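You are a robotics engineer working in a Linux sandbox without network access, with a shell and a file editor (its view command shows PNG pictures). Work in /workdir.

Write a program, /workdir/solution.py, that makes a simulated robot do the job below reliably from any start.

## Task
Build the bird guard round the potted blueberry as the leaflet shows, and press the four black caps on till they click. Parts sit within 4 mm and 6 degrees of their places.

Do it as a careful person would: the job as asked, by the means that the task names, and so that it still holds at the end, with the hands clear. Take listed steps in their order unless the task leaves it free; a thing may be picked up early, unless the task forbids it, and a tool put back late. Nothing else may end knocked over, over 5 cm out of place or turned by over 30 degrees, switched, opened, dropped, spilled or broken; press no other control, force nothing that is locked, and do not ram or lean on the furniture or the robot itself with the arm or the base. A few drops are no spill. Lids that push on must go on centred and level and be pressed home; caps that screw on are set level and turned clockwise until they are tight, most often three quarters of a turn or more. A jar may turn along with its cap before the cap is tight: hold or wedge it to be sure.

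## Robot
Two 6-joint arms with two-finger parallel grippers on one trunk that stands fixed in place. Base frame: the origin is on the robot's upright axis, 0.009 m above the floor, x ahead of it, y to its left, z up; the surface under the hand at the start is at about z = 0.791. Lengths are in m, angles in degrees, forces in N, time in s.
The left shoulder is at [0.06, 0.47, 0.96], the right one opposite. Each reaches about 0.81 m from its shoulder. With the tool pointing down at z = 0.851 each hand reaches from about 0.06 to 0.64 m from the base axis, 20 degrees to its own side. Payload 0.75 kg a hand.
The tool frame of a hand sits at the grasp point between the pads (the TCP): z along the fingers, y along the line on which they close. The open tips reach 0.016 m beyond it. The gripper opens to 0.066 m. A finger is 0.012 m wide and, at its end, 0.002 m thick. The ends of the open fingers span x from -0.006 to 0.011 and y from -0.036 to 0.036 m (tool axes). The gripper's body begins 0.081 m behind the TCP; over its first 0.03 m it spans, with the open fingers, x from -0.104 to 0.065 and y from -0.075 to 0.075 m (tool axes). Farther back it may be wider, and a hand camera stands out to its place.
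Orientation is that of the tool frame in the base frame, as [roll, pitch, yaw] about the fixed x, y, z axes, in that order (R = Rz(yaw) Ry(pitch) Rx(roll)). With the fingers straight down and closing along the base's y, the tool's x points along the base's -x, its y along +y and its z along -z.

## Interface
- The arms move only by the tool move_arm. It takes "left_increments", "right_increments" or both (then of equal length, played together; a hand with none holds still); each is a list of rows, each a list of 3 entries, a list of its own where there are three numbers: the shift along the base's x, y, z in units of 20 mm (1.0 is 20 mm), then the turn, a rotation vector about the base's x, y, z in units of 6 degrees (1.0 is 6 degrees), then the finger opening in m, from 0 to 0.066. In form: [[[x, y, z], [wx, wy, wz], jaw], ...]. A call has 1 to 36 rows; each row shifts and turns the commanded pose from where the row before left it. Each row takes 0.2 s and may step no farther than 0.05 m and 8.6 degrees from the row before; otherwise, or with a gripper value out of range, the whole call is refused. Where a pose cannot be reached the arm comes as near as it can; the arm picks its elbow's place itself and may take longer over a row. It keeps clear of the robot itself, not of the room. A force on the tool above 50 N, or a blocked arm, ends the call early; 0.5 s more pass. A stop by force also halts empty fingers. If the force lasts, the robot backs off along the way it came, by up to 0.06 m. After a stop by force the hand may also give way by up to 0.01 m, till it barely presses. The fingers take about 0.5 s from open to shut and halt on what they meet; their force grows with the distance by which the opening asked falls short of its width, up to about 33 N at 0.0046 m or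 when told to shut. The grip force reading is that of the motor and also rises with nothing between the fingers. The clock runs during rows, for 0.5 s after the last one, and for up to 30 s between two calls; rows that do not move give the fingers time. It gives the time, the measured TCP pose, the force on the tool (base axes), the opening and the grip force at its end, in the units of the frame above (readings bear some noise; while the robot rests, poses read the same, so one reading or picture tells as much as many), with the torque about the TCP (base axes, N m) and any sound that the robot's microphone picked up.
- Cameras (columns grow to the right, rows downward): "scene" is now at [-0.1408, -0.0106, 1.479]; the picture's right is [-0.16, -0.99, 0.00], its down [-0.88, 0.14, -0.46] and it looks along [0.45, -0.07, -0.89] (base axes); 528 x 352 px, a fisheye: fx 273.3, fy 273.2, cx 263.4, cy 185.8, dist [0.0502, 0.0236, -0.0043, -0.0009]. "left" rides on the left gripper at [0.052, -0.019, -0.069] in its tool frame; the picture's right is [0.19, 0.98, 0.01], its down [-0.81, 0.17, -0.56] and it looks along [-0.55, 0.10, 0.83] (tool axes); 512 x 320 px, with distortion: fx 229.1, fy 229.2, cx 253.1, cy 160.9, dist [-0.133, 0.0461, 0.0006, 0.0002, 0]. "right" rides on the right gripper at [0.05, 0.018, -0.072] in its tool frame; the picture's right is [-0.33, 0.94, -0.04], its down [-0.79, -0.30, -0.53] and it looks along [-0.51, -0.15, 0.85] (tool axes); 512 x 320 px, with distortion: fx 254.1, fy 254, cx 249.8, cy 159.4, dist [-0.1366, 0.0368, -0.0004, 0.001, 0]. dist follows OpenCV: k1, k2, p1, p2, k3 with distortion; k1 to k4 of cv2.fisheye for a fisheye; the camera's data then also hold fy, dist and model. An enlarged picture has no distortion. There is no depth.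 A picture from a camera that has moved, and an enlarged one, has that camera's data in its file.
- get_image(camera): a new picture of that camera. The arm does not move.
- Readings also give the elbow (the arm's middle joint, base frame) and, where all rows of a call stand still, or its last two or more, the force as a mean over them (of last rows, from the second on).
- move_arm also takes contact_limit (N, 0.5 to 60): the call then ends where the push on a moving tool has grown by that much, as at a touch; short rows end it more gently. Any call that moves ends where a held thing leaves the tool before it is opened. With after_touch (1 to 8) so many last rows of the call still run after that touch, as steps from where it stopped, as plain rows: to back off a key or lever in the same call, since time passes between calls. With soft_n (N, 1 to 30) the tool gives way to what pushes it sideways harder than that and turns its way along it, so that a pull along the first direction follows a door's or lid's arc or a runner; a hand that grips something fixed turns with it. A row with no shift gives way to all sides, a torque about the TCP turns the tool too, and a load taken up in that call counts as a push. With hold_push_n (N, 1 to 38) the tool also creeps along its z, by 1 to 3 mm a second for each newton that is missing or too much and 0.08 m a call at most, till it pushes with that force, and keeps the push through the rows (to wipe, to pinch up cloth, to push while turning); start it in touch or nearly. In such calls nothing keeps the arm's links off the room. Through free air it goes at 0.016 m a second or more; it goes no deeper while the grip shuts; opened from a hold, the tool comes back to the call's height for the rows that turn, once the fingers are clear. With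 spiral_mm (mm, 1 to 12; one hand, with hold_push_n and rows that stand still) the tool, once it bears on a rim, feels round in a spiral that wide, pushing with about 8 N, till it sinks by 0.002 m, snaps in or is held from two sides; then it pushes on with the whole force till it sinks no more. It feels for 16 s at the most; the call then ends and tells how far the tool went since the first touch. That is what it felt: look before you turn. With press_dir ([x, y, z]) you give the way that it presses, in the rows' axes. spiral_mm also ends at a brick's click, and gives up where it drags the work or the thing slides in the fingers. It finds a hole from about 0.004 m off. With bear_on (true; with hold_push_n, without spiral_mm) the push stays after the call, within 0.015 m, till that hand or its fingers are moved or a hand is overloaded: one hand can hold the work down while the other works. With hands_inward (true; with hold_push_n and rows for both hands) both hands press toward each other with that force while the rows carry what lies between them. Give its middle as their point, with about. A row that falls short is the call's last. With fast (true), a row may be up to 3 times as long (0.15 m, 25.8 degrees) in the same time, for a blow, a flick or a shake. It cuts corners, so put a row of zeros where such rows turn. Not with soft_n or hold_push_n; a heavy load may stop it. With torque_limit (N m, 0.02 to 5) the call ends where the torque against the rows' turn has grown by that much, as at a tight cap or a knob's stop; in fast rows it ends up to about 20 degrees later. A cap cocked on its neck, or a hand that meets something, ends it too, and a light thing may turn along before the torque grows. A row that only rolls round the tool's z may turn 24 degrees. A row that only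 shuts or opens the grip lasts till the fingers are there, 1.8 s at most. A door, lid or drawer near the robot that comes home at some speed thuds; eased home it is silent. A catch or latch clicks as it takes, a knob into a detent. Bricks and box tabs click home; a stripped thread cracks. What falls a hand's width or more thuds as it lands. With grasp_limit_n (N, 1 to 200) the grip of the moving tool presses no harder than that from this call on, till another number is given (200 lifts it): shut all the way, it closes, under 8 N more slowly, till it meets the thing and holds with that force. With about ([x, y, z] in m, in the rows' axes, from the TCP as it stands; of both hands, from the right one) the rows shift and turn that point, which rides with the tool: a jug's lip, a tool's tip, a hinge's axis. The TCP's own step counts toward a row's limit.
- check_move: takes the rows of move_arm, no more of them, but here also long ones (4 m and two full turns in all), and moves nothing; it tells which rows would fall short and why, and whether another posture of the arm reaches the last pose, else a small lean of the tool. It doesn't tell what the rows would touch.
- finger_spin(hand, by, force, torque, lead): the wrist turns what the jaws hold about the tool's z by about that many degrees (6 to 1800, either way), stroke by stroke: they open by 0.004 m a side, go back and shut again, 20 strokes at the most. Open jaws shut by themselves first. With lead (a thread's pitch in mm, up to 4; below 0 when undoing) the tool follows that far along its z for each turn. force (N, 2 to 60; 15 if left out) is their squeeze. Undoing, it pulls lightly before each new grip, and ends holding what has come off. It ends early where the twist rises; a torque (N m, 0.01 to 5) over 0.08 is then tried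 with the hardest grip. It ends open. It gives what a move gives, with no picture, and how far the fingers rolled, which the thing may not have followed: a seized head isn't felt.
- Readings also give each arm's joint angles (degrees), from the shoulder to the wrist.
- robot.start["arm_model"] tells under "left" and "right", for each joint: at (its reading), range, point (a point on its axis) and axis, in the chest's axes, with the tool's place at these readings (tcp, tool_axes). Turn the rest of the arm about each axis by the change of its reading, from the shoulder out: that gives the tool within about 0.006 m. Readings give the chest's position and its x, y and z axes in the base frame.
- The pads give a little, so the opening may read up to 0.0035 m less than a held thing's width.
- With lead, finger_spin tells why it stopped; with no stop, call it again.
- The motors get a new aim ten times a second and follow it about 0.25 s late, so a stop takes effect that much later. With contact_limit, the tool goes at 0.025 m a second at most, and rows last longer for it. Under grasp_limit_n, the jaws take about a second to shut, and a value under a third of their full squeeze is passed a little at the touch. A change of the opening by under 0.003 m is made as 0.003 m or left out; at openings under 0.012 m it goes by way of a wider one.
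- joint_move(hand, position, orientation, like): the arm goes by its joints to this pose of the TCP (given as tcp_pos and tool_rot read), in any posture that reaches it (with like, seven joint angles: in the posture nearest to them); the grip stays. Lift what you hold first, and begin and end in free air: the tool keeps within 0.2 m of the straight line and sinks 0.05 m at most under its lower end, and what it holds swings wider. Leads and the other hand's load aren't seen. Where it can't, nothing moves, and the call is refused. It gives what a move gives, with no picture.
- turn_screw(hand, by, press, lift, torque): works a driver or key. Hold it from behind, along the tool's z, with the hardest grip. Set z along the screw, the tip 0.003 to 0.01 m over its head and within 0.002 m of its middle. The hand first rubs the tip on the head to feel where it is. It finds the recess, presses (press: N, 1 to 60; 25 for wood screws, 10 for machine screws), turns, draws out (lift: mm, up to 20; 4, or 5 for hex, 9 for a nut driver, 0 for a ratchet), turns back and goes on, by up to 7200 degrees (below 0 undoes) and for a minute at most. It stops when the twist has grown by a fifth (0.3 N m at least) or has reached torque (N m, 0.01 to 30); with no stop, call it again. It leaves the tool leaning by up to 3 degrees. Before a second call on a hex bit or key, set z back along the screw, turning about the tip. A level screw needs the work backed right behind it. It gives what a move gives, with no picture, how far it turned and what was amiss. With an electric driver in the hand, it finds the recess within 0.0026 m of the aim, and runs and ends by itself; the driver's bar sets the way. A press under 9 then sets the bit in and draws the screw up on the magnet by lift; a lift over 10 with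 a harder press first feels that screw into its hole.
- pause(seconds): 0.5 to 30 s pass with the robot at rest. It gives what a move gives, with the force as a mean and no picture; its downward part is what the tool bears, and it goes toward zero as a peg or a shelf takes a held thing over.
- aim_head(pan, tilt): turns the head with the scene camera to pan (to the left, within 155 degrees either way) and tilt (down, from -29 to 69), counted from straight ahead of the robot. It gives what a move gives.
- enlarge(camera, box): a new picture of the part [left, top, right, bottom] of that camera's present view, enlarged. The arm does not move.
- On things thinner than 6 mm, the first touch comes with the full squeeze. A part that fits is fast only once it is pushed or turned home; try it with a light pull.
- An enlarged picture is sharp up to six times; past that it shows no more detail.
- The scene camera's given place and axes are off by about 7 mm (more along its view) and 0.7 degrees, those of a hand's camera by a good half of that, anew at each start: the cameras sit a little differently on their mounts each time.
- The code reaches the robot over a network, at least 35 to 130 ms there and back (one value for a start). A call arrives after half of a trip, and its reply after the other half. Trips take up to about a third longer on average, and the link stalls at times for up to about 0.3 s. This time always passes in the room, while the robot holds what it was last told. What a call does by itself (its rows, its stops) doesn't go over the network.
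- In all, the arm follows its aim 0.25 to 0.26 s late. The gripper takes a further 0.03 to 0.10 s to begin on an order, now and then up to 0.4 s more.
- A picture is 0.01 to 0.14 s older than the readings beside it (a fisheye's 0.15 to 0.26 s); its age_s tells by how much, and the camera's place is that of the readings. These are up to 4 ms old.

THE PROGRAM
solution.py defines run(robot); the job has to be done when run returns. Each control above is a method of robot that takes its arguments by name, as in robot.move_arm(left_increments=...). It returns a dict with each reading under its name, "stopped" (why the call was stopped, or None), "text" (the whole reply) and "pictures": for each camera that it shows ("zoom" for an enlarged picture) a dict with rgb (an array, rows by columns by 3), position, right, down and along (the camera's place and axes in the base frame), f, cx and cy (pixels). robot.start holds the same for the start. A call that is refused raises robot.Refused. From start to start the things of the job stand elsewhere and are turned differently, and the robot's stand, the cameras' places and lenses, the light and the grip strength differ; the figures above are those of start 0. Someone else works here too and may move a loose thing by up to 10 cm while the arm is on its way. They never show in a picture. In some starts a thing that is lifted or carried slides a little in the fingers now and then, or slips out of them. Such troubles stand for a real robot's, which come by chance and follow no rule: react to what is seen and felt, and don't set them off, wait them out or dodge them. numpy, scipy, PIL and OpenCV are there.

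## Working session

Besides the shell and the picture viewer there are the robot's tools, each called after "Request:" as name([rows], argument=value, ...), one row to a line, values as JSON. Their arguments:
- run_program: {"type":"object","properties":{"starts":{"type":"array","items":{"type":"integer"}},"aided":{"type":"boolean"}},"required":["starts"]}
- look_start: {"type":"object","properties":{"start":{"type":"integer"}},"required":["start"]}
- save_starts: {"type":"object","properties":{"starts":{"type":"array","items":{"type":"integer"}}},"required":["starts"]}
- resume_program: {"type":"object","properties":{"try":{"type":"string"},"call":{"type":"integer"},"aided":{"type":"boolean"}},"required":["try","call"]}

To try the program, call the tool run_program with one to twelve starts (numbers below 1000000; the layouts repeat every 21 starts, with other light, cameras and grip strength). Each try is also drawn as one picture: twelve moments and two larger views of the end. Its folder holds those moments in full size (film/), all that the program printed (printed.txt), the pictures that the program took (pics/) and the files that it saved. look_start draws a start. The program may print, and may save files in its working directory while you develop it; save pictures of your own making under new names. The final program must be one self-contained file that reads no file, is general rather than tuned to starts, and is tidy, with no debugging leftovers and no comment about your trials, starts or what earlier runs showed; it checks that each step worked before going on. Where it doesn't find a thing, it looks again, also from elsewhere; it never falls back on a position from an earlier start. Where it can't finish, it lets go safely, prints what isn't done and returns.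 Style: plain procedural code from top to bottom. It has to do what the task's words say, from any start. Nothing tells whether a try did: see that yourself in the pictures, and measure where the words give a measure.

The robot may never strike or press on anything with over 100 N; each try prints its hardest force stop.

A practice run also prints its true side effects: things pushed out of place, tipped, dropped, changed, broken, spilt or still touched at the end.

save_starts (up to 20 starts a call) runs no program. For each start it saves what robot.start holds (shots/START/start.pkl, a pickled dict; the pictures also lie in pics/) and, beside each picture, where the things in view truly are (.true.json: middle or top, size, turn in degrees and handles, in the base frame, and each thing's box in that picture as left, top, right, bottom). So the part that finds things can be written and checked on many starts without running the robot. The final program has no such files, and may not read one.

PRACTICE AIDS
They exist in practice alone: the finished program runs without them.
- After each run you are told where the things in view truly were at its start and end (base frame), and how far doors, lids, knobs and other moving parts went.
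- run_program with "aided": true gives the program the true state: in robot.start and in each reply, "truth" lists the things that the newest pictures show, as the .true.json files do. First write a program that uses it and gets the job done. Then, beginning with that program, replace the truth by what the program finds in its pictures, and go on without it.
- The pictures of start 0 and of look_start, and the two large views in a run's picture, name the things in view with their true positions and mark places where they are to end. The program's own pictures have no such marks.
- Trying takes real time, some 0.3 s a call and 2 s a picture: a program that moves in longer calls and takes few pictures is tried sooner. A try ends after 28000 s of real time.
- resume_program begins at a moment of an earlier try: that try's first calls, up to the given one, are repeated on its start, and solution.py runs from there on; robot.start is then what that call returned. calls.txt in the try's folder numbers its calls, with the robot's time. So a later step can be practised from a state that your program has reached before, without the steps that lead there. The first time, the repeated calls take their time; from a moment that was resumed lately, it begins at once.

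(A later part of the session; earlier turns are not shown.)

```bash
cd /workdir && ls && wc -l src/* dev.py && cat mk.sh lg.sh ed.py && ls runs | tail -20
```

```text
__pycache__
cal4.pkl
calx4.pkl
dev.py
devlib.py
ed.py
exp1.py
exp2.py
exp3.py
exp4.py
exp5.py
exp6.py
exp7.py
kin.py
lay.py
lg.sh
mk.sh
mont.py
mot0.py
off.py
old
pics
runs
shots
solution.py
src
start0
t1.py
t10.py
t11.py
t12.py
t13.py
t14.py
t15.py
t16.py
t17.py
t18.py
t2.py
t3.py
t4.py
t5.py
t6.py
t7.py
t8.py
t9.py
truth.py
v
vis.py
  160 src/a_geometry.py
  153 src/b_shapes.py
  289 src/c_vision.py
  279 src/d_motion.py
  291 src/e_survey.py
  226 src/f_plan.py
  233 src/g_skills.py
   80 src/h_main.py
  118 dev.py
 1829 total
#!/bin/bash
# mk.sh            -> final program;  mk.sh dev < experiment -> with harness
cd /workdir; python3 - <<'PY'
import glob
open('solution.py','w').write('\n\n\n'.join(open(f).read().strip('\n') for f in sorted(glob.glob('src/[a-z]_*.py')))+'\n')
PY
if [ "$1" = dev ]; then cat dev.py >> solution.py; cat >> solution.py; fi
python3 -m py_compile solution.py && wc -l solution.py
#!/bin/bash
# lg.sh run start [pattern]
grep -v -e '^  File' -e '^    ' -e '^$' -e Traceback -e '^During' runs/$1_start$2*/log.txt | grep -E "${3:-.}" | sed -E 's/^#([0-9]+) [0-9]+s/\1/; s/ +/ /g; s/\[ /[/g; s/ \]/]/g; s/\. / /g; s/\.\]/]/g; s/, /,/g; s/-0([] ])/0\1/g' | cut -c1-${W:-150}
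import glob
def rep(a,b,n=1):
    hits=[f for f in sorted(glob.glob('/workdir/src/*.py'))+['/workdir/dev.py'] if a in open(f).read()]
    assert len(hits)==1 and open(hits[0]).read().count(a)==n,(a[:60],hits)
    s=open(hits[0]).read();open(hits[0],'w').write(s.replace(a,b))
def fn(name,text):
    "replace a top-level function"
    import re
    for f in sorted(glob.glob('/workdir/src/*.py')):
        s=open(f).read();m=re.search(r'^def %s\(.*?(?=\n\n\n|\Z)'%name,s,re.S|re.M)
        if m:
            t=text.strip('\n');open(f,'w').write((s[:m.start()]+t+s[m.end():] if t else s[:m.start()]+s[m.end()+3:]).rstrip('\n')+'\n');return
    raise KeyError(name)
012_start4
012_start5
012_start6
013_start5
014_start0
014_start13
014_start16
014_start18
014_start2
014_start3
014_start33
014_start7
015_start2
015_start4
016_start2
016_start4
017_start0
017_start16
017_start3
017_start5
```

```bash
cd /workdir && cat src/a_geometry.py src/b_shapes.py
```

```text
"""Build the bird guard round the potted blueberry.

The parts are found by matching the edges of their known shapes to the pictures. The guard's base
serves as a gauge for the errors of the arms and cameras. Then each part is fetched, measured in the
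hand, seated and checked, in the leaflet's order.

Lengths are in m, joint angles in degrees, and a pose is a 4 x 4 matrix in the robot's base frame.
"""
import cv2
import numpy as np
from scipy.optimize import least_squares
from scipy.spatial import ConvexHull
from scipy.spatial.transform import Rotation

X, Y, Z = 0, 1, 2
SIDE = {'left': 1, 'right': -1}
OTHER = {'left': 'right', 'right': 'left'}

state = {}   # the robot, its latest readings and what is known of the room
arms = {}    # per hand: its commanded pose, its calibration and the part that it holds
shapes = {}  # per kind of thing: its edges and convex solids
things = []  # all that stands in the work space, each with its kind and pose
chance = np.random.default_rng(0)


class Setback(Exception):
    """A step did not work."""


# ---------------------------------------------------------------- geometry

def unit(v):
    return v / (np.linalg.norm(v, axis=-1, keepdims=True) + 1e-12)


def shift(x=0.0, y=0.0, z=0.0):
    T = np.zeros(np.broadcast(x, y, z).shape + (4, 4)) + np.eye(4)
    T[..., X, 3], T[..., Y, 3], T[..., Z, 3] = x, y, z
    return T


def turn(axis, degrees):
    a = np.radians(degrees)
    i, j = (axis + 1) % 3, (axis + 2) % 3
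    T = np.zeros(np.shape(a) + (4, 4)) + np.eye(4)
    T[..., i, i] = T[..., j, j] = np.cos(a)
    T[..., j, i] = np.sin(a)
    T[..., i, j] = -np.sin(a)
    return T


def inv(T):
    return np.linalg.inv(T)


def apply(T, points):
    return np.asarray(points) @ T[:3, :3].T + T[:3, 3]


def nudge(T, step):
    """T shifted by step[:3] and turned about its own origin by the rotation vector step[3:]."""
    U = T.copy()
    U[:3, 3] += step[:3]
    U[:3, :3] = cv2.Rodrigues(np.array(step[3:6], float))[0] @ T[:3, :3]
    return U


def between(A, B):
    """The step that nudges A onto B."""
    return np.r_[B[:3, 3] - A[:3, 3], Rotation.from_matrix(B[:3, :3] @ A[:3, :3].T).as_rotvec()]


def heading(v):
    return np.degrees(np.arctan2(v[Y], v[X]))


def lean(T):
    return np.degrees(np.arccos(np.clip(T[..., Z, Z], -1, 1)))


def upright(T):
    return shift(*T[:3, 3]) @ turn(Z, heading(T[:3, X]))


def grid(*axes):
    return [a.ravel() for a in np.meshgrid(*axes, indexing='ij')]


def span(reach, step):
    n = int(round(reach / step))
    return step * np.arange(-n, n + 1)


# ---------------------------------------------------------------- arm kinematics

UPPER_ARM, ELBOW_OFFSET, FOREARM, HAND = 0.3, 0.06, 0.3, 0.1997


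def shoulder(hand):
    return np.array([0.06, 0.47 * SIDE[hand], 0.96])


def links(hand, q):
    """The frames of the upper arm, forearm, wrist and tool."""
    s = -SIDE[hand]
    q = np.transpose(q)
    upper = arms[hand]['shoulder'] @ turn(Z, s * q[0]) @ turn(Y, q[1])
    fore = upper @ shift(ELBOW_OFFSET, 0, UPPER_ARM) @ turn(Y, q[2] - 90)
    wrist = fore @ shift(FOREARM) @ turn(X, s * q[3]) @ turn(Y, q[4])
    return upper, fore, wrist, wrist @ turn(X, s * q[5]) @ shift(HAND) @ turn(Y, 90)


def forward(hand, q):
    return links(hand, q)[3]


def inverse(hand, T):
    """Joint angles for tool poses, with the elbow up and the wrist bent down."""
    s = -SIDE[hand]
    T = inv(arms[hand]['shoulder']) @ T
    w = T[..., :3, 3] - HAND * T[..., :3, Z]
    a, b = np.hypot(ELBOW_OFFSET, UPPER_ARM), FOREARM
    d = np.clip(np.linalg.norm(w, axis=-1), 0.02, a + b - 1e-6)
    kink = np.degrees(np.arctan2(ELBOW_OFFSET, UPPER_ARM))
    bearing = np.degrees(np.arctan2(w[..., Y], w[..., X]))
    rise = np.arctan2(w[..., Z], np.hypot(w[..., X], w[..., Y]))
    q2 = 90 - kink - np.degrees(rise + np.arccos((a * a + d * d - b * b) / (2 * a * d)))
    q3 = 180 + kink - np.degrees(np.arccos((a * a + b * b - d * d) / (2 * a * b)))
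    M = turn(Y, 90 - q2 - q3) @ turn(Z, -bearing) @ T @ turn(Y, -90)
    q4 = np.degrees(np.arctan2(M[..., 1, 0], -M[..., 2, 0]))
    q5 = np.degrees(np.arccos(np.clip(M[..., 0, 0], -1, 1)))
    q6 = np.degrees(np.arctan2(M[..., 0, 1], M[..., 0, 2]))
    return np.stack([s * bearing, q2, q3, s * q4, q5, s * q6], -1)


def strain(q):
    """0 for an easy posture, about 1 near a limit or a singularity, infinite beyond."""
    low, easy_low = np.array([[-100, -80, 30, -165, 13, -165], [-90, -60, 58, -120, 32, -135]])
    high, easy_high = np.array([[120, 66, 160, 165, 118, 165], [100, 58, 140, 120, 103, 135]])
    excess = np.maximum(0, np.maximum((easy_low - q) / (easy_low - low), (q - easy_high) / (high - easy_high)))
    return np.where(excess.max(-1) > 1, np.inf, (excess ** 2).sum(-1))


def joint_axes(hand, q):
    """For each joint a point on its axis, and that axis."""
    s = -SIDE[hand]
    upper, fore, wrist, _ = links(hand, q)
    points = np.array([T[:3, 3] for T in (upper, upper, fore, wrist, wrist, wrist)])
    return points, np.array([[0, 0, s], upper[:3, Y], fore[:3, Y], s * fore[:3, X], wrist[:3, Y], s * wrist[:3, X]])


def gravity_torques(hand, q):
    upper, fore, _, tool = links(hand, q)
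    points, axes = joint_axes(hand, q)
    torques = np.zeros(6)
    for joints, mass, centre in ((2, 0.8, apply(upper, [0.02, 0, 0.2])), (3, 0.73, apply(fore, [0.19, 0, 0])),
                                 (6, 0.72, apply(tool, [-0.02, 0, -0.105]))):
        lever = centre - points[:joints]
        torques[:joints] += 9.81 * mass * (lever[:, X] * axes[:joints, Y] - lever[:, Y] * axes[:joints, X])
    return torques
# ---------------------------------------------------------------- shapes (drawn in mm)

BASE_TOP, BASE_FLOOR, PITCH = 31, 5, 70
POST_SHOULDER, POST_TOP, POST_HALF = 168, 188.5, 11.1
PANEL_HALF, PANEL_TOP = 64, 140.3
SAUCER_FLOOR, ROOF_PLATE, ROOF_BOSS = 3.5, 5, 31.5
BOARD_THICK = 12
HOLDERS = {'post': [(-100 + 70.3 * i, 312) for i in range(4)],  # fixed to the board, from its middle
           'panel': [(-30.6 + 48.6 * i, 195.8) for i in range(4)],
           'scarer': [(70.6, -120.8)]}


def line(a, b, step=5):
    """Edge samples, each a point and a direction."""
    a, b = np.array(a, float), np.array(b, float)
    n = max(1, round(np.linalg.norm(b - a) / step))
    return np.hstack([a + (b - a) * (np.arange(n)[:, None] + 0.5) / n, np.tile(unit(b - a), (n, 1))])


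def rectangle(x, y, z, half_x, half_y, step=5):
    P = [(x + i * half_x, y + j * half_y, z) for i, j in ((1, 1), (-1, 1), (-1, -1), (1, -1))]
    return np.vstack([line(P[i - 1], P[i], step) for i in range(4)])


def square(centre, z, half, step=5):
    return rectangle(centre, centre, z, half, half, step)


def arc(centre, z, radius, angles):
    c, s = np.cos(angles), np.sin(angles)
    return np.c_[centre + radius * c, centre + radius * s, z + 0 * c, -s, c, 0 * c]


def circle(centre, z, radius, n):
    return arc(centre, z, radius, np.arange(n) * 2 * np.pi / n)


def fourfold(*edges):
    pairs = np.vstack(edges).reshape(-1, 3)
    return np.vstack([apply(turn(Z, a), pairs).reshape(-1, 6) for a in (0, 90, 180, 270)])


def block(xs, ys, zs):
    return np.transpose(grid(xs, ys, zs)).astype(float)


def lathe(profile, angles=range(0, 360, 30)):
    return np.vstack([apply(turn(Z, a), [(r, 0, z) for r, z in profile]) for a in angles])


def skin(hull, step):
    """Points all over a convex hull's surface, about a step apart."""
    points = []
    for corners in hull.points[hull.simplices]:
        n = int(2 * np.ptp(corners, axis=0).max() / step) + 1
        i, j = np.triu_indices(n + 1)
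        points.append(np.c_[i, j - i, n - j] @ corners / n)
    points = np.vstack(points)
    points = points[np.argsort(-np.linalg.norm(points - hull.points.mean(0), axis=1))]
    first = np.unique(np.floor((points - hull.points.mean(0)) / step), axis=0, return_index=True)[1]
    return points[first]


def shape(scale, solids, edges=(), profiles=(), step=10):
    """Convex solids given by their corners, sharp edges, and profiles of surfaces that are round about z."""
    hulls = [ConvexHull(np.asarray(corners) * scale) for corners in solids]
    points = np.vstack([skin(h, step * scale) for h in hulls])
    middle = (points.min(0) + points.max(0)) / 2
    return {'planes': [np.unique(h.equations.round(6), axis=0) for h in hulls],
            'corners': [h.points for h in hulls],
            'skin': points, 'middle': middle, 'radius': np.linalg.norm(points - middle, axis=1).max(),
            'edges': np.vstack([np.zeros((0, 6)), *edges]) * [scale, scale, scale, 1, 1, 1],
            'profiles': [np.array(p) * scale for p in profiles]}


def draw_kit(scale):
    """The kit's shapes, with scale metres to a drawn millimetre."""
    state['scale'] = scale
    shapes['base'] = shape(
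        scale, [apply(turn(Z, a), block((54.2, 89.7), (-89.7, 89.7), (0, BASE_TOP))) for a in (0, 90, 180, 270)]
        + [block((-55, 55), (-55, 55), (0, BASE_FLOOR))],
        [square(0, 0, 89.7, 7), square(0, BASE_TOP, 89.7), square(0, BASE_TOP, 54.2), square(0, BASE_FLOOR, 54.2, 7),
         fourfold(square(PITCH, BASE_TOP, 11.4, 3)), circle(0, 10, 39.7, 36)], step=18)

    h, top = POST_HALF, POST_SHOULDER
    pin = [(4.2, top), (4.2, 185), (2.3, POST_TOP)]
    shapes['post'] = shape(
        scale, [block((-h, h), (-h, h), (0, top)), lathe(pin, range(0, 360, 45))],
        [fourfold(line((h, h, 0), (h, h, top), 7), line((h, 2.7, 0), (h, 2.7, top - 4), 12),
                  line((2.7, h, 0), (2.7, h, top - 4), 12), square((h + 4.4) / 2, top, (h - 4.4) / 2, 2.3),
                  square((h + 2.7) / 2, 0, (h - 2.7) / 2, 2)), circle(0, POST_TOP, 2.3, 8)], [pin])

    w, top = PANEL_HALF, PANEL_TOP
    bars = [((w, 0), (w, top), 5), ((-w, 0), (-w, top), 5), ((-w, top), (w, top), 4), ((-w, 0), (w, 0), 6),
            ((w - 8.4, 10), (w - 8.4, top - 10), 9), ((8.4 - w, 10), (8.4 - w, top - 10), 9),
            ((9 - w, top - 9.2), (w - 9, top - 9.2), 8), ((9 - w, 9.2), (w - 9, 9.2), 9)]
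    shapes['panel'] = shape(scale, [block((-1.9, 1.9), (-w, w), (0, top))],
                            [line((x, *a), (x, *b), step) for x in (-1.9, 1.9) for a, b, step in bars], step=12)

    boss = [(10.2, ROOF_PLATE), (10.2, ROOF_BOSS)]
    shapes['roof'] = shape(
        scale, [block((-84.2, 84.2), (-84.2, 84.2), (0, ROOF_PLATE)), lathe(boss)],
        [square(0, 0, 84.2, 7), square(0, ROOF_PLATE, 84.2, 6), circle(0, ROOF_BOSS, 10.2, 20),
         circle(0, ROOF_BOSS, 5.4, 14), fourfold(circle(PITCH, ROOF_PLATE, 5.9, 12), square(30, ROOF_PLATE, 21.5, 9))],
        [boss], step=14)

    wall = [(29.5, 0), (34, 17.8), (32.9, 17.8), (27.6, SAUCER_FLOOR)]
    shapes['saucer'] = shape(
        scale, [lathe(wall, (a, a + 24)) for a in range(0, 360, 24)] + [lathe([(29.5, 0), (29.5, SAUCER_FLOOR)])],
        [circle(0, 0, 29.5, 40), circle(0, 17.8, 34, 60), circle(0, 17.8, 32.2, 30), circle(0, 4.4, 27, 30)])

    body, collar = [(20.3, 0), (25.2, 47.7)], [(26.9, 47.7), (26.9, 56)]
    crown = [(14, 98), (31, 112), (31, 136), (14, 150)]
    shapes['plant'] = shape(
        scale, [lathe(body), lathe(collar), lathe(crown, range(0, 360, 45)), block((-3, 3), (-3, 3), (56, 100))],
        [circle(0, 0, 20.3, 40), circle(0, 56, 26.9, 48), circle(0, 56, 24.9, 30)], [body, collar])

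    stem = [(3.6, 0), (3.6, 52)]
    shapes['scarer'] = shape(scale, [lathe(stem), lathe([(24, 58), (24, 72)], range(0, 360, 45))],
                             [circle(0, 0, 3.6, 12), circle(0, 73, 3.6, 12)], [stem], step=7)

    neck = [(10.1, 0), (10.1, 17)]
    knob = [(10.1, 17), (12.8, 21), (11.4, 25.4), (8.4, 28.9), (4.6, 31.2), (0.5, 32)]
    shapes['cap'] = shape(scale, [lathe(neck), lathe(knob)], [circle(0, 0, 10.1, 28)], [neck, knob], step=6)

    solids = [block((-150, 150), (-333, 333), (-BOARD_THICK, 0))]
    edges = [rectangle(0, 0, z, 149.6, 331.8, 8) for z in (0, -BOARD_THICK)]
    for kind, half_x, half_y, top in (('post', 18.3, 18.3, 20.6), ('panel', 8, 53, 18), ('scarer', 10, 10, 20.6)):
        for x, y in HOLDERS[kind]:
            solids.append(block((x - half_x, x + half_x), (y - half_y, y + half_y), (0, top)))
            edges += [rectangle(x, y, top, half_x, half_y)] * (kind == 'post')
    shapes['board'] = shape(scale, solids, edges, step=60)

    # Seen from the board: the bench, and the room kept for the leaflet and for what stands behind and beside it.
    leaflet = np.vstack([block((162, 600), (-430, 82), [-12]), block((205, 600), (-430, 82), [270])])
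    shapes['bench'] = shape(scale, [block((-230, 900), (-900, 900), (-200, -BOARD_THICK)), leaflet,
                                    block((280, 900), (-900, 900), (-12, 400)), block((-190, 900), (445, 900), (-12, 65)),
                                    block((-190, 900), (540, 900), (-12, 325)),
                                    block((-190, 900), (-900, -425), (-12, 325))], step=300)


def draw_robot():
    shapes['finger'] = shape(0.001, [np.vstack([block((-3, 11), (0, 2.5), [16]), block((-27, 30), (0, 28), [-50]),
                                                block((-22, 22), (0, 30), [-62])])], step=8)
    shapes['forearm'] = shape(0.001, [block((0, 315), (-30, 30), (-26, 26))], step=26)
    for hand in SIDE:
        cube = apply(arms[hand]['mount'], block((-9, 9), (-9, 9), (-22, -4)) / 1000) * 1000
        shapes[hand] = shape(0.001, [block((-20, 20), (-75, 75), (-104, -64)), cube,
                                     block((-108, -60), (-22, 22), (-135, -88)),
                                     block((-62, -20), (-18, 18), (-133, -86)),
                                     block((-28, 28), (-32, 32), (-215, -104))], step=16)
    shapes['stand'] = shape(0.001, [block((-300, 190), (-600, 600), (500, 850)),
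                                    block((-300, -40), (-100, 100), (850, 1600))], step=300)
```

```bash
cd /workdir && cat src/c_vision.py src/d_motion.py
```

```text
# ---------------------------------------------------------------- pictures

def given_pose(picture):
    T = shift(*picture['position'])
    U, _, V = np.linalg.svd(np.transpose([picture['right'], picture['down'], picture['along']]))
    T[:3, :3] = U @ V
    return T


def camera_pose(camera):
    if camera == 'scene':
        return state['head error'] @ given_pose(state['lens']['scene'])
    return tool_pose(camera) @ arms[camera]['mount']


def lens_pixels(camera, eye, points):
    """Where points fall in the camera's plain picture; those outside it are left out."""
    lens = state['lens'][camera]
    P = apply(inv(eye), points)
    P = P[(P[:, Z] > 0.02) & (np.hypot(P[:, X], P[:, Y]) < 1.7 * P[:, Z])]
    r = np.hypot(P[:, X], P[:, Y]) / P[:, Z] + 1e-9
    a = np.arctan(r) if lens.get('model') == 'fisheye' else r
    stretch = a * (1 + lens['dist'][0] * a ** 2 + lens['dist'][1] * a ** 4) / r
    pixels = lens['f'] * P[:, :2] * (stretch / P[:, Z])[:, None] + [lens['cx'], lens['cy']]
    return pixels[((pixels > 0) & (pixels < lens['rgb'].shape[1::-1])).all(1)]


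def enlarged(camera, middle, half, distance):
    """A view of part of the camera's picture, no finer than half a millimetre a pixel at that distance."""
    box = [int(v) for v in (*(middle - half), *(middle + half))]
    picture = state['robot'].enlarge(camera=camera, box=box)['pictures']['zoom']
    shrink = min(1, distance / 0.00045 / picture['f'])
    image = cv2.resize(picture['rgb'].astype(np.float32), None, fx=shrink, fy=shrink, interpolation=cv2.INTER_AREA)
    return {'camera': camera, 'image': cv2.GaussianBlur(image, (0, 0), 0.7) + 20, 'f': picture['f'] * shrink,
            'centre': (np.array([picture['cx'], picture['cy']]) + 0.5) * shrink - 0.5,
            'eye': state['head error'] @ given_pose(picture) if camera == 'scene' else camera_pose(camera)}


def snap(camera, points, margin=0.015):
    """An enlarged view of these points, or None if they lie outside the camera's picture."""
    lens, eye = state['lens'][camera], camera_pose(camera)
    pixels = lens_pixels(camera, eye, points)
    if len(pixels) < 0.15 * len(points):
        return None
    size = np.array(lens['rgb'].shape[1::-1])
    distance = np.linalg.norm(np.mean(points, 0) - eye[:3, 3])
    half = np.minimum(np.maximum(np.ptp(pixels, axis=0) / 2 + margin * lens['f'] / distance, 40), size / 2)
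    return enlarged(camera, np.clip((pixels.min(0) + pixels.max(0)) / 2, half, size - half), half, distance)


def overview():
    """One sharp view of the whole work space, blended from enlarged pictures."""
    lens = state['lens']['scene']
    whole = {'camera': 'scene', 'eye': camera_pose('scene'), 'f': 1200, 'centre': np.array([770, 470])}
    total = np.full((940, 1540, 4), 1e-6, np.float32) * np.float32([200, 200, 200, 1])
    for offset in zip(*grid((-102, 0, 102), (-54, 48))):
        tile = enlarged('scene', np.add([lens['cx'], lens['cy']], offset), 58, 1)
        weight = np.outer(*[np.bartlett(n) for n in tile['image'].shape[:2]]).astype(np.float32)
        total += cv2.warpPerspective(np.dstack([tile['image'] * weight[..., None], weight]),
                                     projection(whole)[:, :3] @ inv(projection(tile)[:, :3]), total.shape[1::-1])
    whole['image'] = total[..., :3] / total[..., 3:]
    return whole


def projection(view):
    return np.array([[view['f'], 0, view['centre'][X]], [0, view['f'], view['centre'][Y]], [0, 0, 1]]) \
        @ inv(view['eye'])[:3]


def project(view, points):
    P = apply(projection(view), points)
    return P[..., :2] / np.maximum(P[..., 2:], 1e-3)


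# ---------------------------------------------------------------- what a camera should see

def body(thing):
    return apply(thing['pose'], shapes[thing['kind']]['skin'])


def middle_of(thing):
    return apply(thing['pose'], shapes[thing['kind']]['middle'])


def without(group, *left_out):
    return [t for t in group if not any(t is other for other in left_out)]


def move_group(group, pose):
    """Give the first thing this pose; the others go along."""
    move = pose @ inv(group[0]['pose'])
    for thing in group:
        thing['pose'] = move @ thing['pose']


def walls(solid_things, grow=0.0):
    """The planes of all their convex solids, and where each solid's planes begin."""
    planes = [np.zeros((0, 4))]
    for thing, extra in zip(solid_things, np.broadcast_to(grow, len(solid_things))):
        back = inv(thing['pose'])
        planes += [p @ back - [0, 0, 0, extra] for p in shapes[thing['kind']]['planes']]
    return np.vstack(planes).astype(np.float32), np.cumsum([len(p) for p in planes])[:-1]


def hidden(eye, points, blockers, target=None):
    """Which points the blockers hide from the eye."""
    middle = points.mean(0)
    ray, radius = unit(middle - eye), np.linalg.norm(points - middle, axis=1).max()
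    near = [t for t in blockers if np.linalg.norm(np.cross(apply(t['pose'], shapes[t['kind']]['middle']) - eye, ray))
            < radius + shapes[t['kind']]['radius']]
    if not near:
        return np.zeros(len(points), bool)
    planes, first = walls(near, [0.003 if 'hand' in t else -0.0002 if t is target else -0.001 for t in near])
    a = planes[:, :3] @ np.float32(eye) + planes[:, 3]
    b = np.float32(points) @ planes[:, :3].T + planes[:, 3]
    crossing = a / (a - b + 1e-12)
    enter = np.maximum.reduceat(np.where(a > 0, np.where(b > 0, 2, crossing), 0), first, axis=1)
    leave = np.minimum.reduceat(np.where((a <= 0) & (b > 0), crossing, 1), first, axis=1)
    return (enter < leave).any(1)


def contour(profile, eye):
    """Edge samples along the outline of a round surface, as seen from the eye."""
    r, z = profile.T
    cosines = (r[:-1] + np.diff(r) / np.diff(z) * (eye[Z] - z[:-1])) / (np.hypot(eye[X], eye[Y]) + 1e-9)
    edges = []
    for side in (-1, 1):
        angles = np.arctan2(eye[Y], eye[X]) + side * np.arccos(np.clip(cosines, -1, 1))
        for i, a in enumerate(angles):
            if abs(cosines[i]) < 1:
                edges.append(line(*arc(0, z[i:i + 2], r[i:i + 2], np.array([a, a]))[:, :3], 0.0018))
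            n = round(abs(a - angles[i - 1]) * r[i] / 0.0018) if i else 0
            if n:
                edges.append(arc(0, z[i], r[i], np.linspace(angles[i - 1], a, 2 * n + 1)[1::2]))
    return edges


def outline(view, kind, pose, blockers=()):
    """The visible edge samples of a thing: their points and directions in its own frame."""
    eye, target = view['eye'][:3, 3], {'kind': kind, 'pose': pose}
    edges = np.vstack([shapes[kind]['edges']]
                      + [e for profile in shapes[kind]['profiles'] for e in contour(profile, apply(inv(pose), eye))])
    return edges[~hidden(eye, apply(pose, edges[:, :3]), [target, *blockers], target)]


def draw_edges(view, pose, edges):
    """Where edge samples fall in a view, their normals there, and which of them lie inside it."""
    pixels = project(view, apply(pose, edges[:, :3]))
    normals = unit(project(view, apply(pose, edges[:, :3] + 1e-4 * edges[:, 3:])) - pixels)[:, ::-1] * [1, -1]
    inside = ((pixels > 3) & (pixels < np.array(view['image'].shape[1::-1]) - 4)).all(1)
    return pixels, normals, inside & (apply(inv(view['eye']) @ pose, edges[:, :3])[:, Z] > 0.03)


# ---------------------------------------------------------------- matching shapes to pictures

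def edge_field(view, blur):
    """Per pixel, the edges' direction nearby as a doubled angle; of length 1 where it is clear."""
    if 'edges' not in view:
        image = np.log(view['image'])
        gx, gy = cv2.Scharr(image, -1, 1, 0) / 32, cv2.Scharr(image, -1, 0, 1) / 32
        mean = np.full(3, 1 / 3, np.float32)
        field = np.dstack([(gx * gx - gy * gy) @ mean, 2 * (gx * gy) @ mean, (gx * gx + gy * gy) @ mean])
        floor = max(0.012 ** 2, 6 * np.percentile(field[::3, ::3, 2], 35))
        view['edges'] = field / (field[..., 2:] + np.float32(3 * floor))
    if blur not in view:
        field = cv2.GaussianBlur(view['edges'], (0, 0), blur)
        view[blur] = field[..., :2] / (field[..., 2:] * 0.8 + 0.2)
    return view[blur]


def agreement(view, field, edges, pose, poses):
    """Summed over the edge samples, how well they lie on the field's edges, for poses turned about like pose."""
    _, n, _ = draw_edges(view, pose, edges)
    doubled = np.float32([n[:, X] ** 2 - n[:, Y] ** 2, 2 * n[:, X] * n[:, Y]]).T.ravel()
    points = np.float32(np.c_[edges[:, :3], np.ones(len(edges))].T)
    sums = []
    for part in np.array_split(poses, len(poses) // 2000 + 1):
        P = (np.float32(projection(view) @ part).reshape(-1, 4) @ points).reshape(len(part), 3, -1)
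        depth = np.maximum(P[:, Z], 1e-3)
        found = cv2.remap(field, P[:, X] / depth, P[:, Y] / depth, cv2.INTER_LINEAR)
        sums.append(found.reshape(len(part), -1) @ doubled)
    return np.concatenate(sums)


def rate(views, kind, poses, blur, blockers):
    """The mean agreement for each of several poses near the first one."""
    total, count = np.zeros(len(poses)), 0
    for view in views:
        edges = outline(view, kind, poses[0], blockers)
        edges = edges[draw_edges(view, poses[0], edges)[2]]
        if len(edges):
            total += agreement(view, edge_field(view, blur), edges, poses[0], poses)
            count += len(edges)
    return total / max(count, 25)


def scatter(poses, freedom, about, count):
    """The poses, followed by random ones near them; each row of freedom is a typical step about that point."""
    steps = chance.normal(size=(count, len(freedom))) @ freedom
    moves = shift(*(about + steps[:, :3]).T)
    moves[:, :3, :3] = Rotation.from_rotvec(steps[:, 3:]).as_matrix()
    return np.concatenate([poses, moves @ shift(*-about) @ poses[np.arange(count) % len(poses)]])


def home_in(views, kind, pose, freedom, blockers, about):
    """The pose that agrees best with the views, by a random search from coarse to fine."""
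    poses = pose[None]
    for size, blur, count, keep in ((1, 3, 1500, 40), (0.3, 2, 1000, 25), (0.12, 1, 700, 8), (0.04, 1, 300, 1)):
        poses = scatter(poses, size * freedom, about, count)
        poses = poses[np.argsort(-rate(views, kind, poses, blur, blockers))[:keep]]
    return poses[0]


def nearest_edges(view, pixels, normals, reach):
    """Along each normal: the offset to the likeliest edge within reach, and its weight."""
    offsets = span(reach + 1.5, 0.5)
    colours = 0
    for along in range(-2, 3):
        at = np.float32((pixels + along * normals[:, ::-1] * [1, -1])[:, None] + normals[:, None] * offsets[:, None])
        colours = colours + cv2.remap(view['image'], at, None, cv2.INTER_LINEAR, borderMode=cv2.BORDER_REPLICATE)
    slope = np.sqrt((((colours[:, 2:] - colours[:, :-2]) / colours.mean(1, keepdims=True)) ** 2).mean(2))
    a, b, c = slope[:, :-2], slope[:, 1:-1], slope[:, 2:]
    peak = (b >= a) & (b > c) & (b > 0.012)
    where = np.where(peak, offsets[2:-2] + 0.25 * (a - c) / np.minimum(a - 2 * b + c, -1e-9), 0)
    weight = np.minimum(b / 0.06, 1) * peak
    best = np.arange(len(pixels)), (weight * np.exp(-1.4 * (where / reach) ** 2)).argmax(1)
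    return where[best], weight[best]


def edge_equations(view, thing, blockers, reach):
    """For the thing's visible edge samples: place, pixels moved per metre, offset to the edge seen, and weight."""
    edges = outline(view, thing['kind'], thing['pose'], without(blockers, thing))
    pixels, normals, inside = draw_edges(view, thing['pose'], edges)
    points, pixels, normals = apply(thing['pose'], edges[inside, :3]), pixels[inside], normals[inside]
    M = projection(view)
    slope = (normals @ M[:2, :3] - (normals * pixels).sum(1)[:, None] * M[Z, :3]) / apply(M, points)[:, 2:]
    return points, slope, *(nearest_edges(view, pixels, normals, reach) if len(points) else ([], []))


def fit(views, groups, blockers, reaches=(3, 2, 2), expected=None):
    """Move rigid groups of things onto their edges. Each group comes with its typical steps.

    These count from where the groups are, or for the first from the pose in which it was expected."""
    play = np.repeat([0.0006, 0.003], 3)  # of a hand's camera
    sizes = [len(freedom) for _, freedom in groups] + [6 * (v['camera'] != 'scene') for v in views]
    slots = [slice(end - n, end) for n, end in zip(sizes, np.cumsum(sizes))]
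    total = np.zeros(sum(sizes))
    if expected is not None:
        total[slots[0]] = between(expected, groups[0][0][0]['pose']) @ np.linalg.pinv(groups[0][1])
    for reach in reaches:
        equations = [(np.zeros((0, len(total))), [], [])]
        for view, view_slot in zip(views, slots[len(groups):]):
            for (group, freedom), slot in zip(groups, slots):
                for thing in group[:1] + [t for t in group[1:] if t['kind'] in ('post', 'roof')]:
                    points, slope, miss, weight = edge_equations(view, thing, blockers, reach)
                    J = np.zeros((len(points), len(total)))
                    J[:, slot] = np.c_[slope, np.cross(points - group[0]['pose'][:3, 3], slope)] @ freedom.T
                    if view['camera'] != 'scene':
                        J[:, view_slot] = -np.c_[slope, np.cross(points - view['eye'][:3, 3], slope)] * play
                    equations.append((J, miss, weight))
        J, miss, weight = (np.concatenate(column) for column in zip(*equations))
        step = np.zeros(len(total))
        for width in np.geomspace(reach / 1.5, max(0.7, reach / 5), 6):
            w = 0.3 * weight / (1 + ((J @ step - miss) / width) ** 2) ** 2
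            step = np.linalg.solve(J.T @ (J * w[:, None]) + np.eye(len(total)), J.T @ (w * miss) - total)
        total += step
        for (group, freedom), slot in zip(groups, slots):
            move_group(group, nudge(group[0]['pose'], step[slot] @ freedom))
        for view, slot in zip(views, slots[len(groups):]):
            if view['camera'] != 'scene':
                view['eye'] = nudge(view['eye'], step[slot] * play)


def best_match(views, kind, guesses, freedom, blockers, about=None):
    """Search round each guess; give the best pose, and its agreement with the views from about 0 to 1."""
    results = []
    for guess in guesses:
        pivot = apply(guess, shapes[kind]['middle']) if about is None else about
        steps = freedom + np.c_[np.cross(freedom[:, 3:], guess[:3, 3] - pivot), np.zeros((len(freedom), 3))]
        for start, favour in ((home_in(views, kind, guess, freedom, blockers, pivot), 0), (guess, 0.02)):
            thing, copies = {'kind': kind, 'pose': start}, [dict(view) for view in views]
            fit(copies, [([thing], steps)], blockers, expected=guess)
            results.append((thing['pose'], rate(copies, kind, thing['pose'][None], 1, blockers)[0] + favour))
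    return max(results, key=lambda result: result[1])


def leeway(sideways, upward, tilt, yaw):
    """Typical steps of a standing thing, from mm and degrees."""
    return np.diag(np.r_[np.array([sideways, sideways, upward]) / 1000, np.radians([tilt, tilt, yaw])])
# ---------------------------------------------------------------- driving the arms

OPEN = 0.066
REST = np.array([0, -42, 103, 0, 92, 0.0])
SAG = np.array([0, 0.18, 0.12, 0.7, 0.4, 0])  # degrees that a joint hangs below its command per N m


GIVE = np.array([0, 0.21, 0.22, 0.7, 0.5, 0])


def friction(hand, q):
    """By how many degrees each joint stops short of its command."""
    return np.array([0.08, 0.15 + 0.1 * abs(gravity_torques(hand, q)[1]), 0.3, 0.15, 0.15, 0.02])


def reading_error(hand, q):
    """True joint angles less their readings."""
    return arms[hand]['offsets'] + arms[hand]['flex'] * gravity_torques(hand, q)


def read_pose(reply, hand):
    T = shift(*reply[hand + '_tcp_pos'])
    T[:3, :3] = Rotation.from_euler('xyz', reply[hand + '_tool_rot'], degrees=True).as_matrix()
    return T


def as_read(hand):
    """Turns a pose of the truly mounted arm into one as the robot reckons it."""
    return shift(*shoulder(hand)) @ inv(arms[hand]['shoulder'])


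def take_readings(reply):
    state['reply'] = reply
    for hand, arm in arms.items():
        arm['read'] = inverse(hand, inv(as_read(hand)) @ read_pose(reply, hand))
        arm['q'] = arm['read'] + reading_error(hand, arm['read'])
        arm['width'] = reply[hand + '_gripper_width']
        if arm['held']:
            arm['held']['pose'] = tool_pose(hand) @ inv(arm['grip'])


def tool_pose(hand):
    return forward(hand, arms[hand]['q'])


def resting_command(hand):
    """The joint command that would hold the arm where it is, were there no friction."""
    q = arms[hand]['read']
    return q - SAG * gravity_torques(hand, q)


def send(hand, commands, **options):
    """Move through these joint commands, a row for each."""
    arm, rows = arms[hand], []
    poses = as_read(hand) @ forward(hand, [arm['command'], *commands])
    for A, B in zip(poses, poses[1:]):
        step = between(A, B)
        n = int(max(np.linalg.norm(step[:3]) / 0.049, np.degrees(np.linalg.norm(step[3:])) / 8.5)) + 1
        rows += [[(step[:3] / n / 0.02).tolist(), (np.degrees(step[3:]) / n / 6).tolist(), float(arm['jaw'])]] * n
    arm['command'] = commands[-1]
    for i in range(0, len(rows), 36):
        reply = state['robot'].move_arm(**{hand + '_increments': rows[i:i + 36]}, **options)
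        take_readings(reply)
        state['clicks'] += 'click' in reply['text']
        if reply['stopped'] or 'out of reach' in reply['text']:
            arm['command'] = arm['read'] if reply['stopped'] else resting_command(hand)
            raise Setback(f"the {hand} arm was stopped ({reply['stopped'] or 'out of reach'})")


def drive(hand, path, free=True):
    """Follow true joint angles, allowing for sag and friction. In free air, learn from where the arm ends up."""
    arm, commands = arms[hand], []
    last = arm['q'] if free else arm['aim']
    lead = np.clip(arm['command'] - resting_command(hand), -friction(hand, last), friction(hand, last)) \
        if free else arm['lead']
    for q in path:
        moving = np.abs(q - last) > 0.06
        lead = np.where(moving, friction(hand, q) * np.sign(q - last), lead)
        last = np.where(moving, q, last)
        read = q - reading_error(hand, q)
        commands.append(read - SAG * gravity_torques(hand, read) + lead)
    arm['aim'], arm['lead'] = path[-1], lead
    send(hand, commands)
    if free:
        arm['command'] = arm['command'] + 0.5 * np.clip(arm['q'] - path[-1], -1.5, 1.5)


def straight(hand, poses, step):
    """Joint angles along straight lines from the first tool pose through the others."""
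    way = []
    for A, B in zip(poses, poses[1:]):
        d = between(A, B)
        n = int(max(np.linalg.norm(d[:3]), 0.15 * np.linalg.norm(d[3:])) / step) + 1
        way += [nudge(A, d * (i + 1) / n) for i in range(n)]
    path = inverse(hand, np.array(way))
    if path[:, 2].min() < 17 or path[:, 4].min() < 6 or np.abs(np.diff([arms[hand]['q'], *path], axis=0)).max() > 60:
        raise Setback(f'the {hand} arm cannot go straight there')
    return path


def glide(hand, *poses, step=0.008):
    drive(hand, straight(hand, [tool_pose(hand), *poses], step))


def feel(hand, *poses, step=0.003):
    """Glide on from the last aim while in touch with something."""
    drive(hand, straight(hand, [forward(hand, arms[hand]['aim']), *poses], step), free=False)


def settle(hand, pose, within, point=(0, 0, 0), height=0.002):
    """Correct the tool's pose till this point of it is within that distance sideways and that height."""
    for _ in range(5):
        miss = apply(tool_pose(hand), point) - apply(pose, point)
        if np.linalg.norm(miss[:2]) < within and abs(miss[Z]) < height \
                and np.linalg.norm(between(tool_pose(hand), pose)[3:]) < 0.005 + 10 * within:
            return
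        glide(hand, shift(z=miss[Z] * (abs(miss[Z]) < height)) @ pose)


def set_jaw(hand, opening, **options):
    arms[hand]['jaw'] = min(opening, OPEN)
    send(hand, [arms[hand]['command']], **options)


# ---------------------------------------------------------------- keeping clear

def gripper_things(hand, tool, opening):
    finger = shift(y=opening / 2)
    return [{'kind': kind, 'pose': pose, 'hand': hand} for kind, pose in
            (('finger', tool @ finger), ('finger', tool @ np.diag([1, -1, 1, 1]) @ finger), (hand, tool))]


def arm_things(hand, q=None, opening=None):
    _, fore, _, tool = links(hand, arms[hand]['q'] if q is None else q)
    return gripper_things(hand, tool, arms[hand]['width'] if opening is None else opening) \
        + [{'kind': 'forearm', 'pose': fore, 'hand': hand}]


def cloud(group):
    return np.vstack([body(t) for t in group])


def barrier(group):
    return (np.array([middle_of(t) for t in group], np.float32),
            np.array([shapes[t['kind']]['radius'] for t in group]), [walls([t]) for t in group])


def surroundings(*left_out):
    return without(things, *left_out) + state['room']


def gap(points, obstacles, enough=0.03):
    """The least distance from the points to a barrier, or enough if it is more."""
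    middles, radii, solids = obstacles
    points = np.float32(points)
    near = (points ** 2).sum(1)[:, None] - 2 * points @ middles.T + (middles ** 2).sum(1) < (radii + enough) ** 2
    for i in np.flatnonzero(near.any(0)):
        planes, first = solids[i]
        distances = points[near[:, i]] @ planes[:, :3].T + planes[:, 3]
        enough = min(enough, np.maximum.reduceat(distances, first, axis=1).min())
    return enough


def stride(hand, a, b):
    """Roughly how far the hand travels between two postures."""
    poses = forward(hand, np.linspace(a, b, 5))
    marks = poses[:, :3] @ np.array([[0, 0, 0, 1], [0.25, 0, 0, 1], [0, 0.25, 0, 1], [0, 0, -0.25, 1]]).T
    return np.linalg.norm(np.diff(marks, axis=0), axis=1).sum(0).max() + 1e-6


def levelled(hand, q):
    """The posture, changed so that a held plant stays upright."""
    arm = arms[hand]
    if not arm['held'] or arm['held']['kind'] != 'plant':
        return q
    tool = forward(hand, q)
    up = (tool @ inv(arm['grip']))[:3, Z]
    return inverse(hand, nudge(tool, [0, 0, 0, *unit(np.cross(up, [0, 0, 1])) * np.arccos(min(up[Z], 1))]))


def branch(hand, q, toward, boldness):
    """A random posture near this one, but higher."""
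    if chance.random() < 0.4:
        return inverse(hand, shift(*chance.uniform(0, 0.2 * boldness) * chance.normal([0, 0, 1], 0.4)) @ forward(hand, q))
    q = q + chance.uniform(0, boldness, 6) * (toward - q)
    up = chance.uniform(0, 50 * boldness)
    bend = up * chance.uniform(-0.2, 1.5)
    return q + [0, -up, bend, 0, (up - bend) * np.cos(np.radians(q[3])), 0]


def route(hand, goal):
    """Postures that lead to the goal clear of everything, or None."""
    arm = arms[hand]
    held, start = arm['held'], arm['q']
    obstacles = barrier(surroundings(held) + arm_things(OTHER[hand]))

    def room(q):
        level = levelled(hand, q)
        moving = arm_things(hand, level, max(arm['width'], arm['jaw']))
        if held:
            moving.append({'kind': held['kind'], 'pose': moving[2]['pose'] @ inv(arm['grip'])})
        return gap(cloud(moving), obstacles) if np.abs(level - q).max() < 8 or strain(level) < 0.9 else -1

    ends = [(forward(hand, q)[:3, 3], room(q) - 0.002) for q in (start, goal)]

    def clear(a, b):
        for q in chance.permutation(np.linspace(a, b, int(stride(hand, a, b) / 0.015) + 2)):
            tcp = forward(hand, q)[:3, 3]
            if room(q) < min(margin, *(free + 6 * margin * np.linalg.norm(tcp - end) for end, free in ends)):
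                return False
        return True

    trees = [[start]], [[goal]]
    for attempt in range(1200 * (ends[1][1] > -0.004)):
        margin = 0.02 - 0.012 * attempt / 1200
        own, others = trees[attempt % 2], trees[1 - attempt % 2]
        way = own[int(len(own) * chance.random() ** 2)]
        if attempt:
            way = way + [branch(hand, way[-1], others[0][0], min(1, 0.2 + attempt / 200))]
            if strain(way[-1]) == np.inf or not clear(*way[-2:]):
                continue
            own.append(way)
        onward = min(others, key=lambda other: np.abs((other[-1] - way[-1]) * [1, 3, 2, 1, 1, 0.5]).sum())
        if clear(way[-1], onward[-1]):
            way = (way + onward[::-1])[::1 - 2 * (attempt % 2)]
            for i in [*range(1, len(way) - 1)] * 3:
                tighter = (way[i - 1] + 2 * way[i] + way[i + 1]) / 4
                if clear(way[i - 1], tighter) and clear(tighter, way[i + 1]):
                    way[i] = tighter
            return way
    return None


def travel(hand, goal, opening=None):
    """Go to a posture by a clear way; the other arm makes room if need be."""
    arm, other = arms[hand], OTHER[hand]
    if opening is not None:
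        arm['jaw'] = opening
    way = route(hand, goal)
    if way is None and goal is not REST and not arms[other]['held']:
        rest(other)
        way = route(hand, goal)
    if way is None:
        raise Setback(f'the {hand} arm finds no clear way')
    reached = np.cumsum([0] + [stride(hand, a, b) for a, b in zip(way, way[1:])])
    rows = int(reached[-1] / (0.026 if arm['held'] else 0.034)) + 3
    pace = np.minimum(np.minimum(np.arange(rows) + 1, np.arange(rows, 0, -1)), 3)
    progress = np.cumsum(pace) / pace.sum() * reached[-1]
    path = np.transpose([np.interp(progress, reached, joint) for joint in np.transpose(way)])
    drive(hand, [levelled(hand, q) for q in path])


def rest(hand):
    if np.abs(arms[hand]['q'] - REST).max() > 8:
        travel(hand, REST)


def viewpoints(hand, target, headings, tilts, distances, rolls=(0,)):
    """Postures in which the hand's camera sees the target past the fingers."""
    mount = arms[hand]['mount']
    bearing, tilt, distance, roll = grid(headings, tilts, distances, rolls)
    sight = shift(*target) @ turn(Z, bearing) @ turn(Y, 180 - tilt) @ turn(Z, roll) @ shift(z=-distance)
    postures = inverse(hand, sight @ turn(Y, lean(mount) - 15) @ shift(*-mount[:3, 3]))
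    return postures[strain(postures) < 0.5]


def look(points, cameras=('scene', 'left', 'right'), margin=0.015):
    """Enlarged views of the points from those cameras that see enough of them."""
    views = []
    for camera in cameras:
        eye = camera_pose(camera)[:3, 3]
        seen = points[~hidden(eye, points, arm_things('left') + arm_things('right'))]
        if len(seen) > 0.1 * len(points) and (camera == 'scene' or np.linalg.norm(seen.mean(0) - eye) < 0.5):
            views.append(snap(camera, seen, margin))
    return [view for view in views if view]


def blockers(*left_out):
    return without(things, *left_out) + arm_things('left') + arm_things('right')
```

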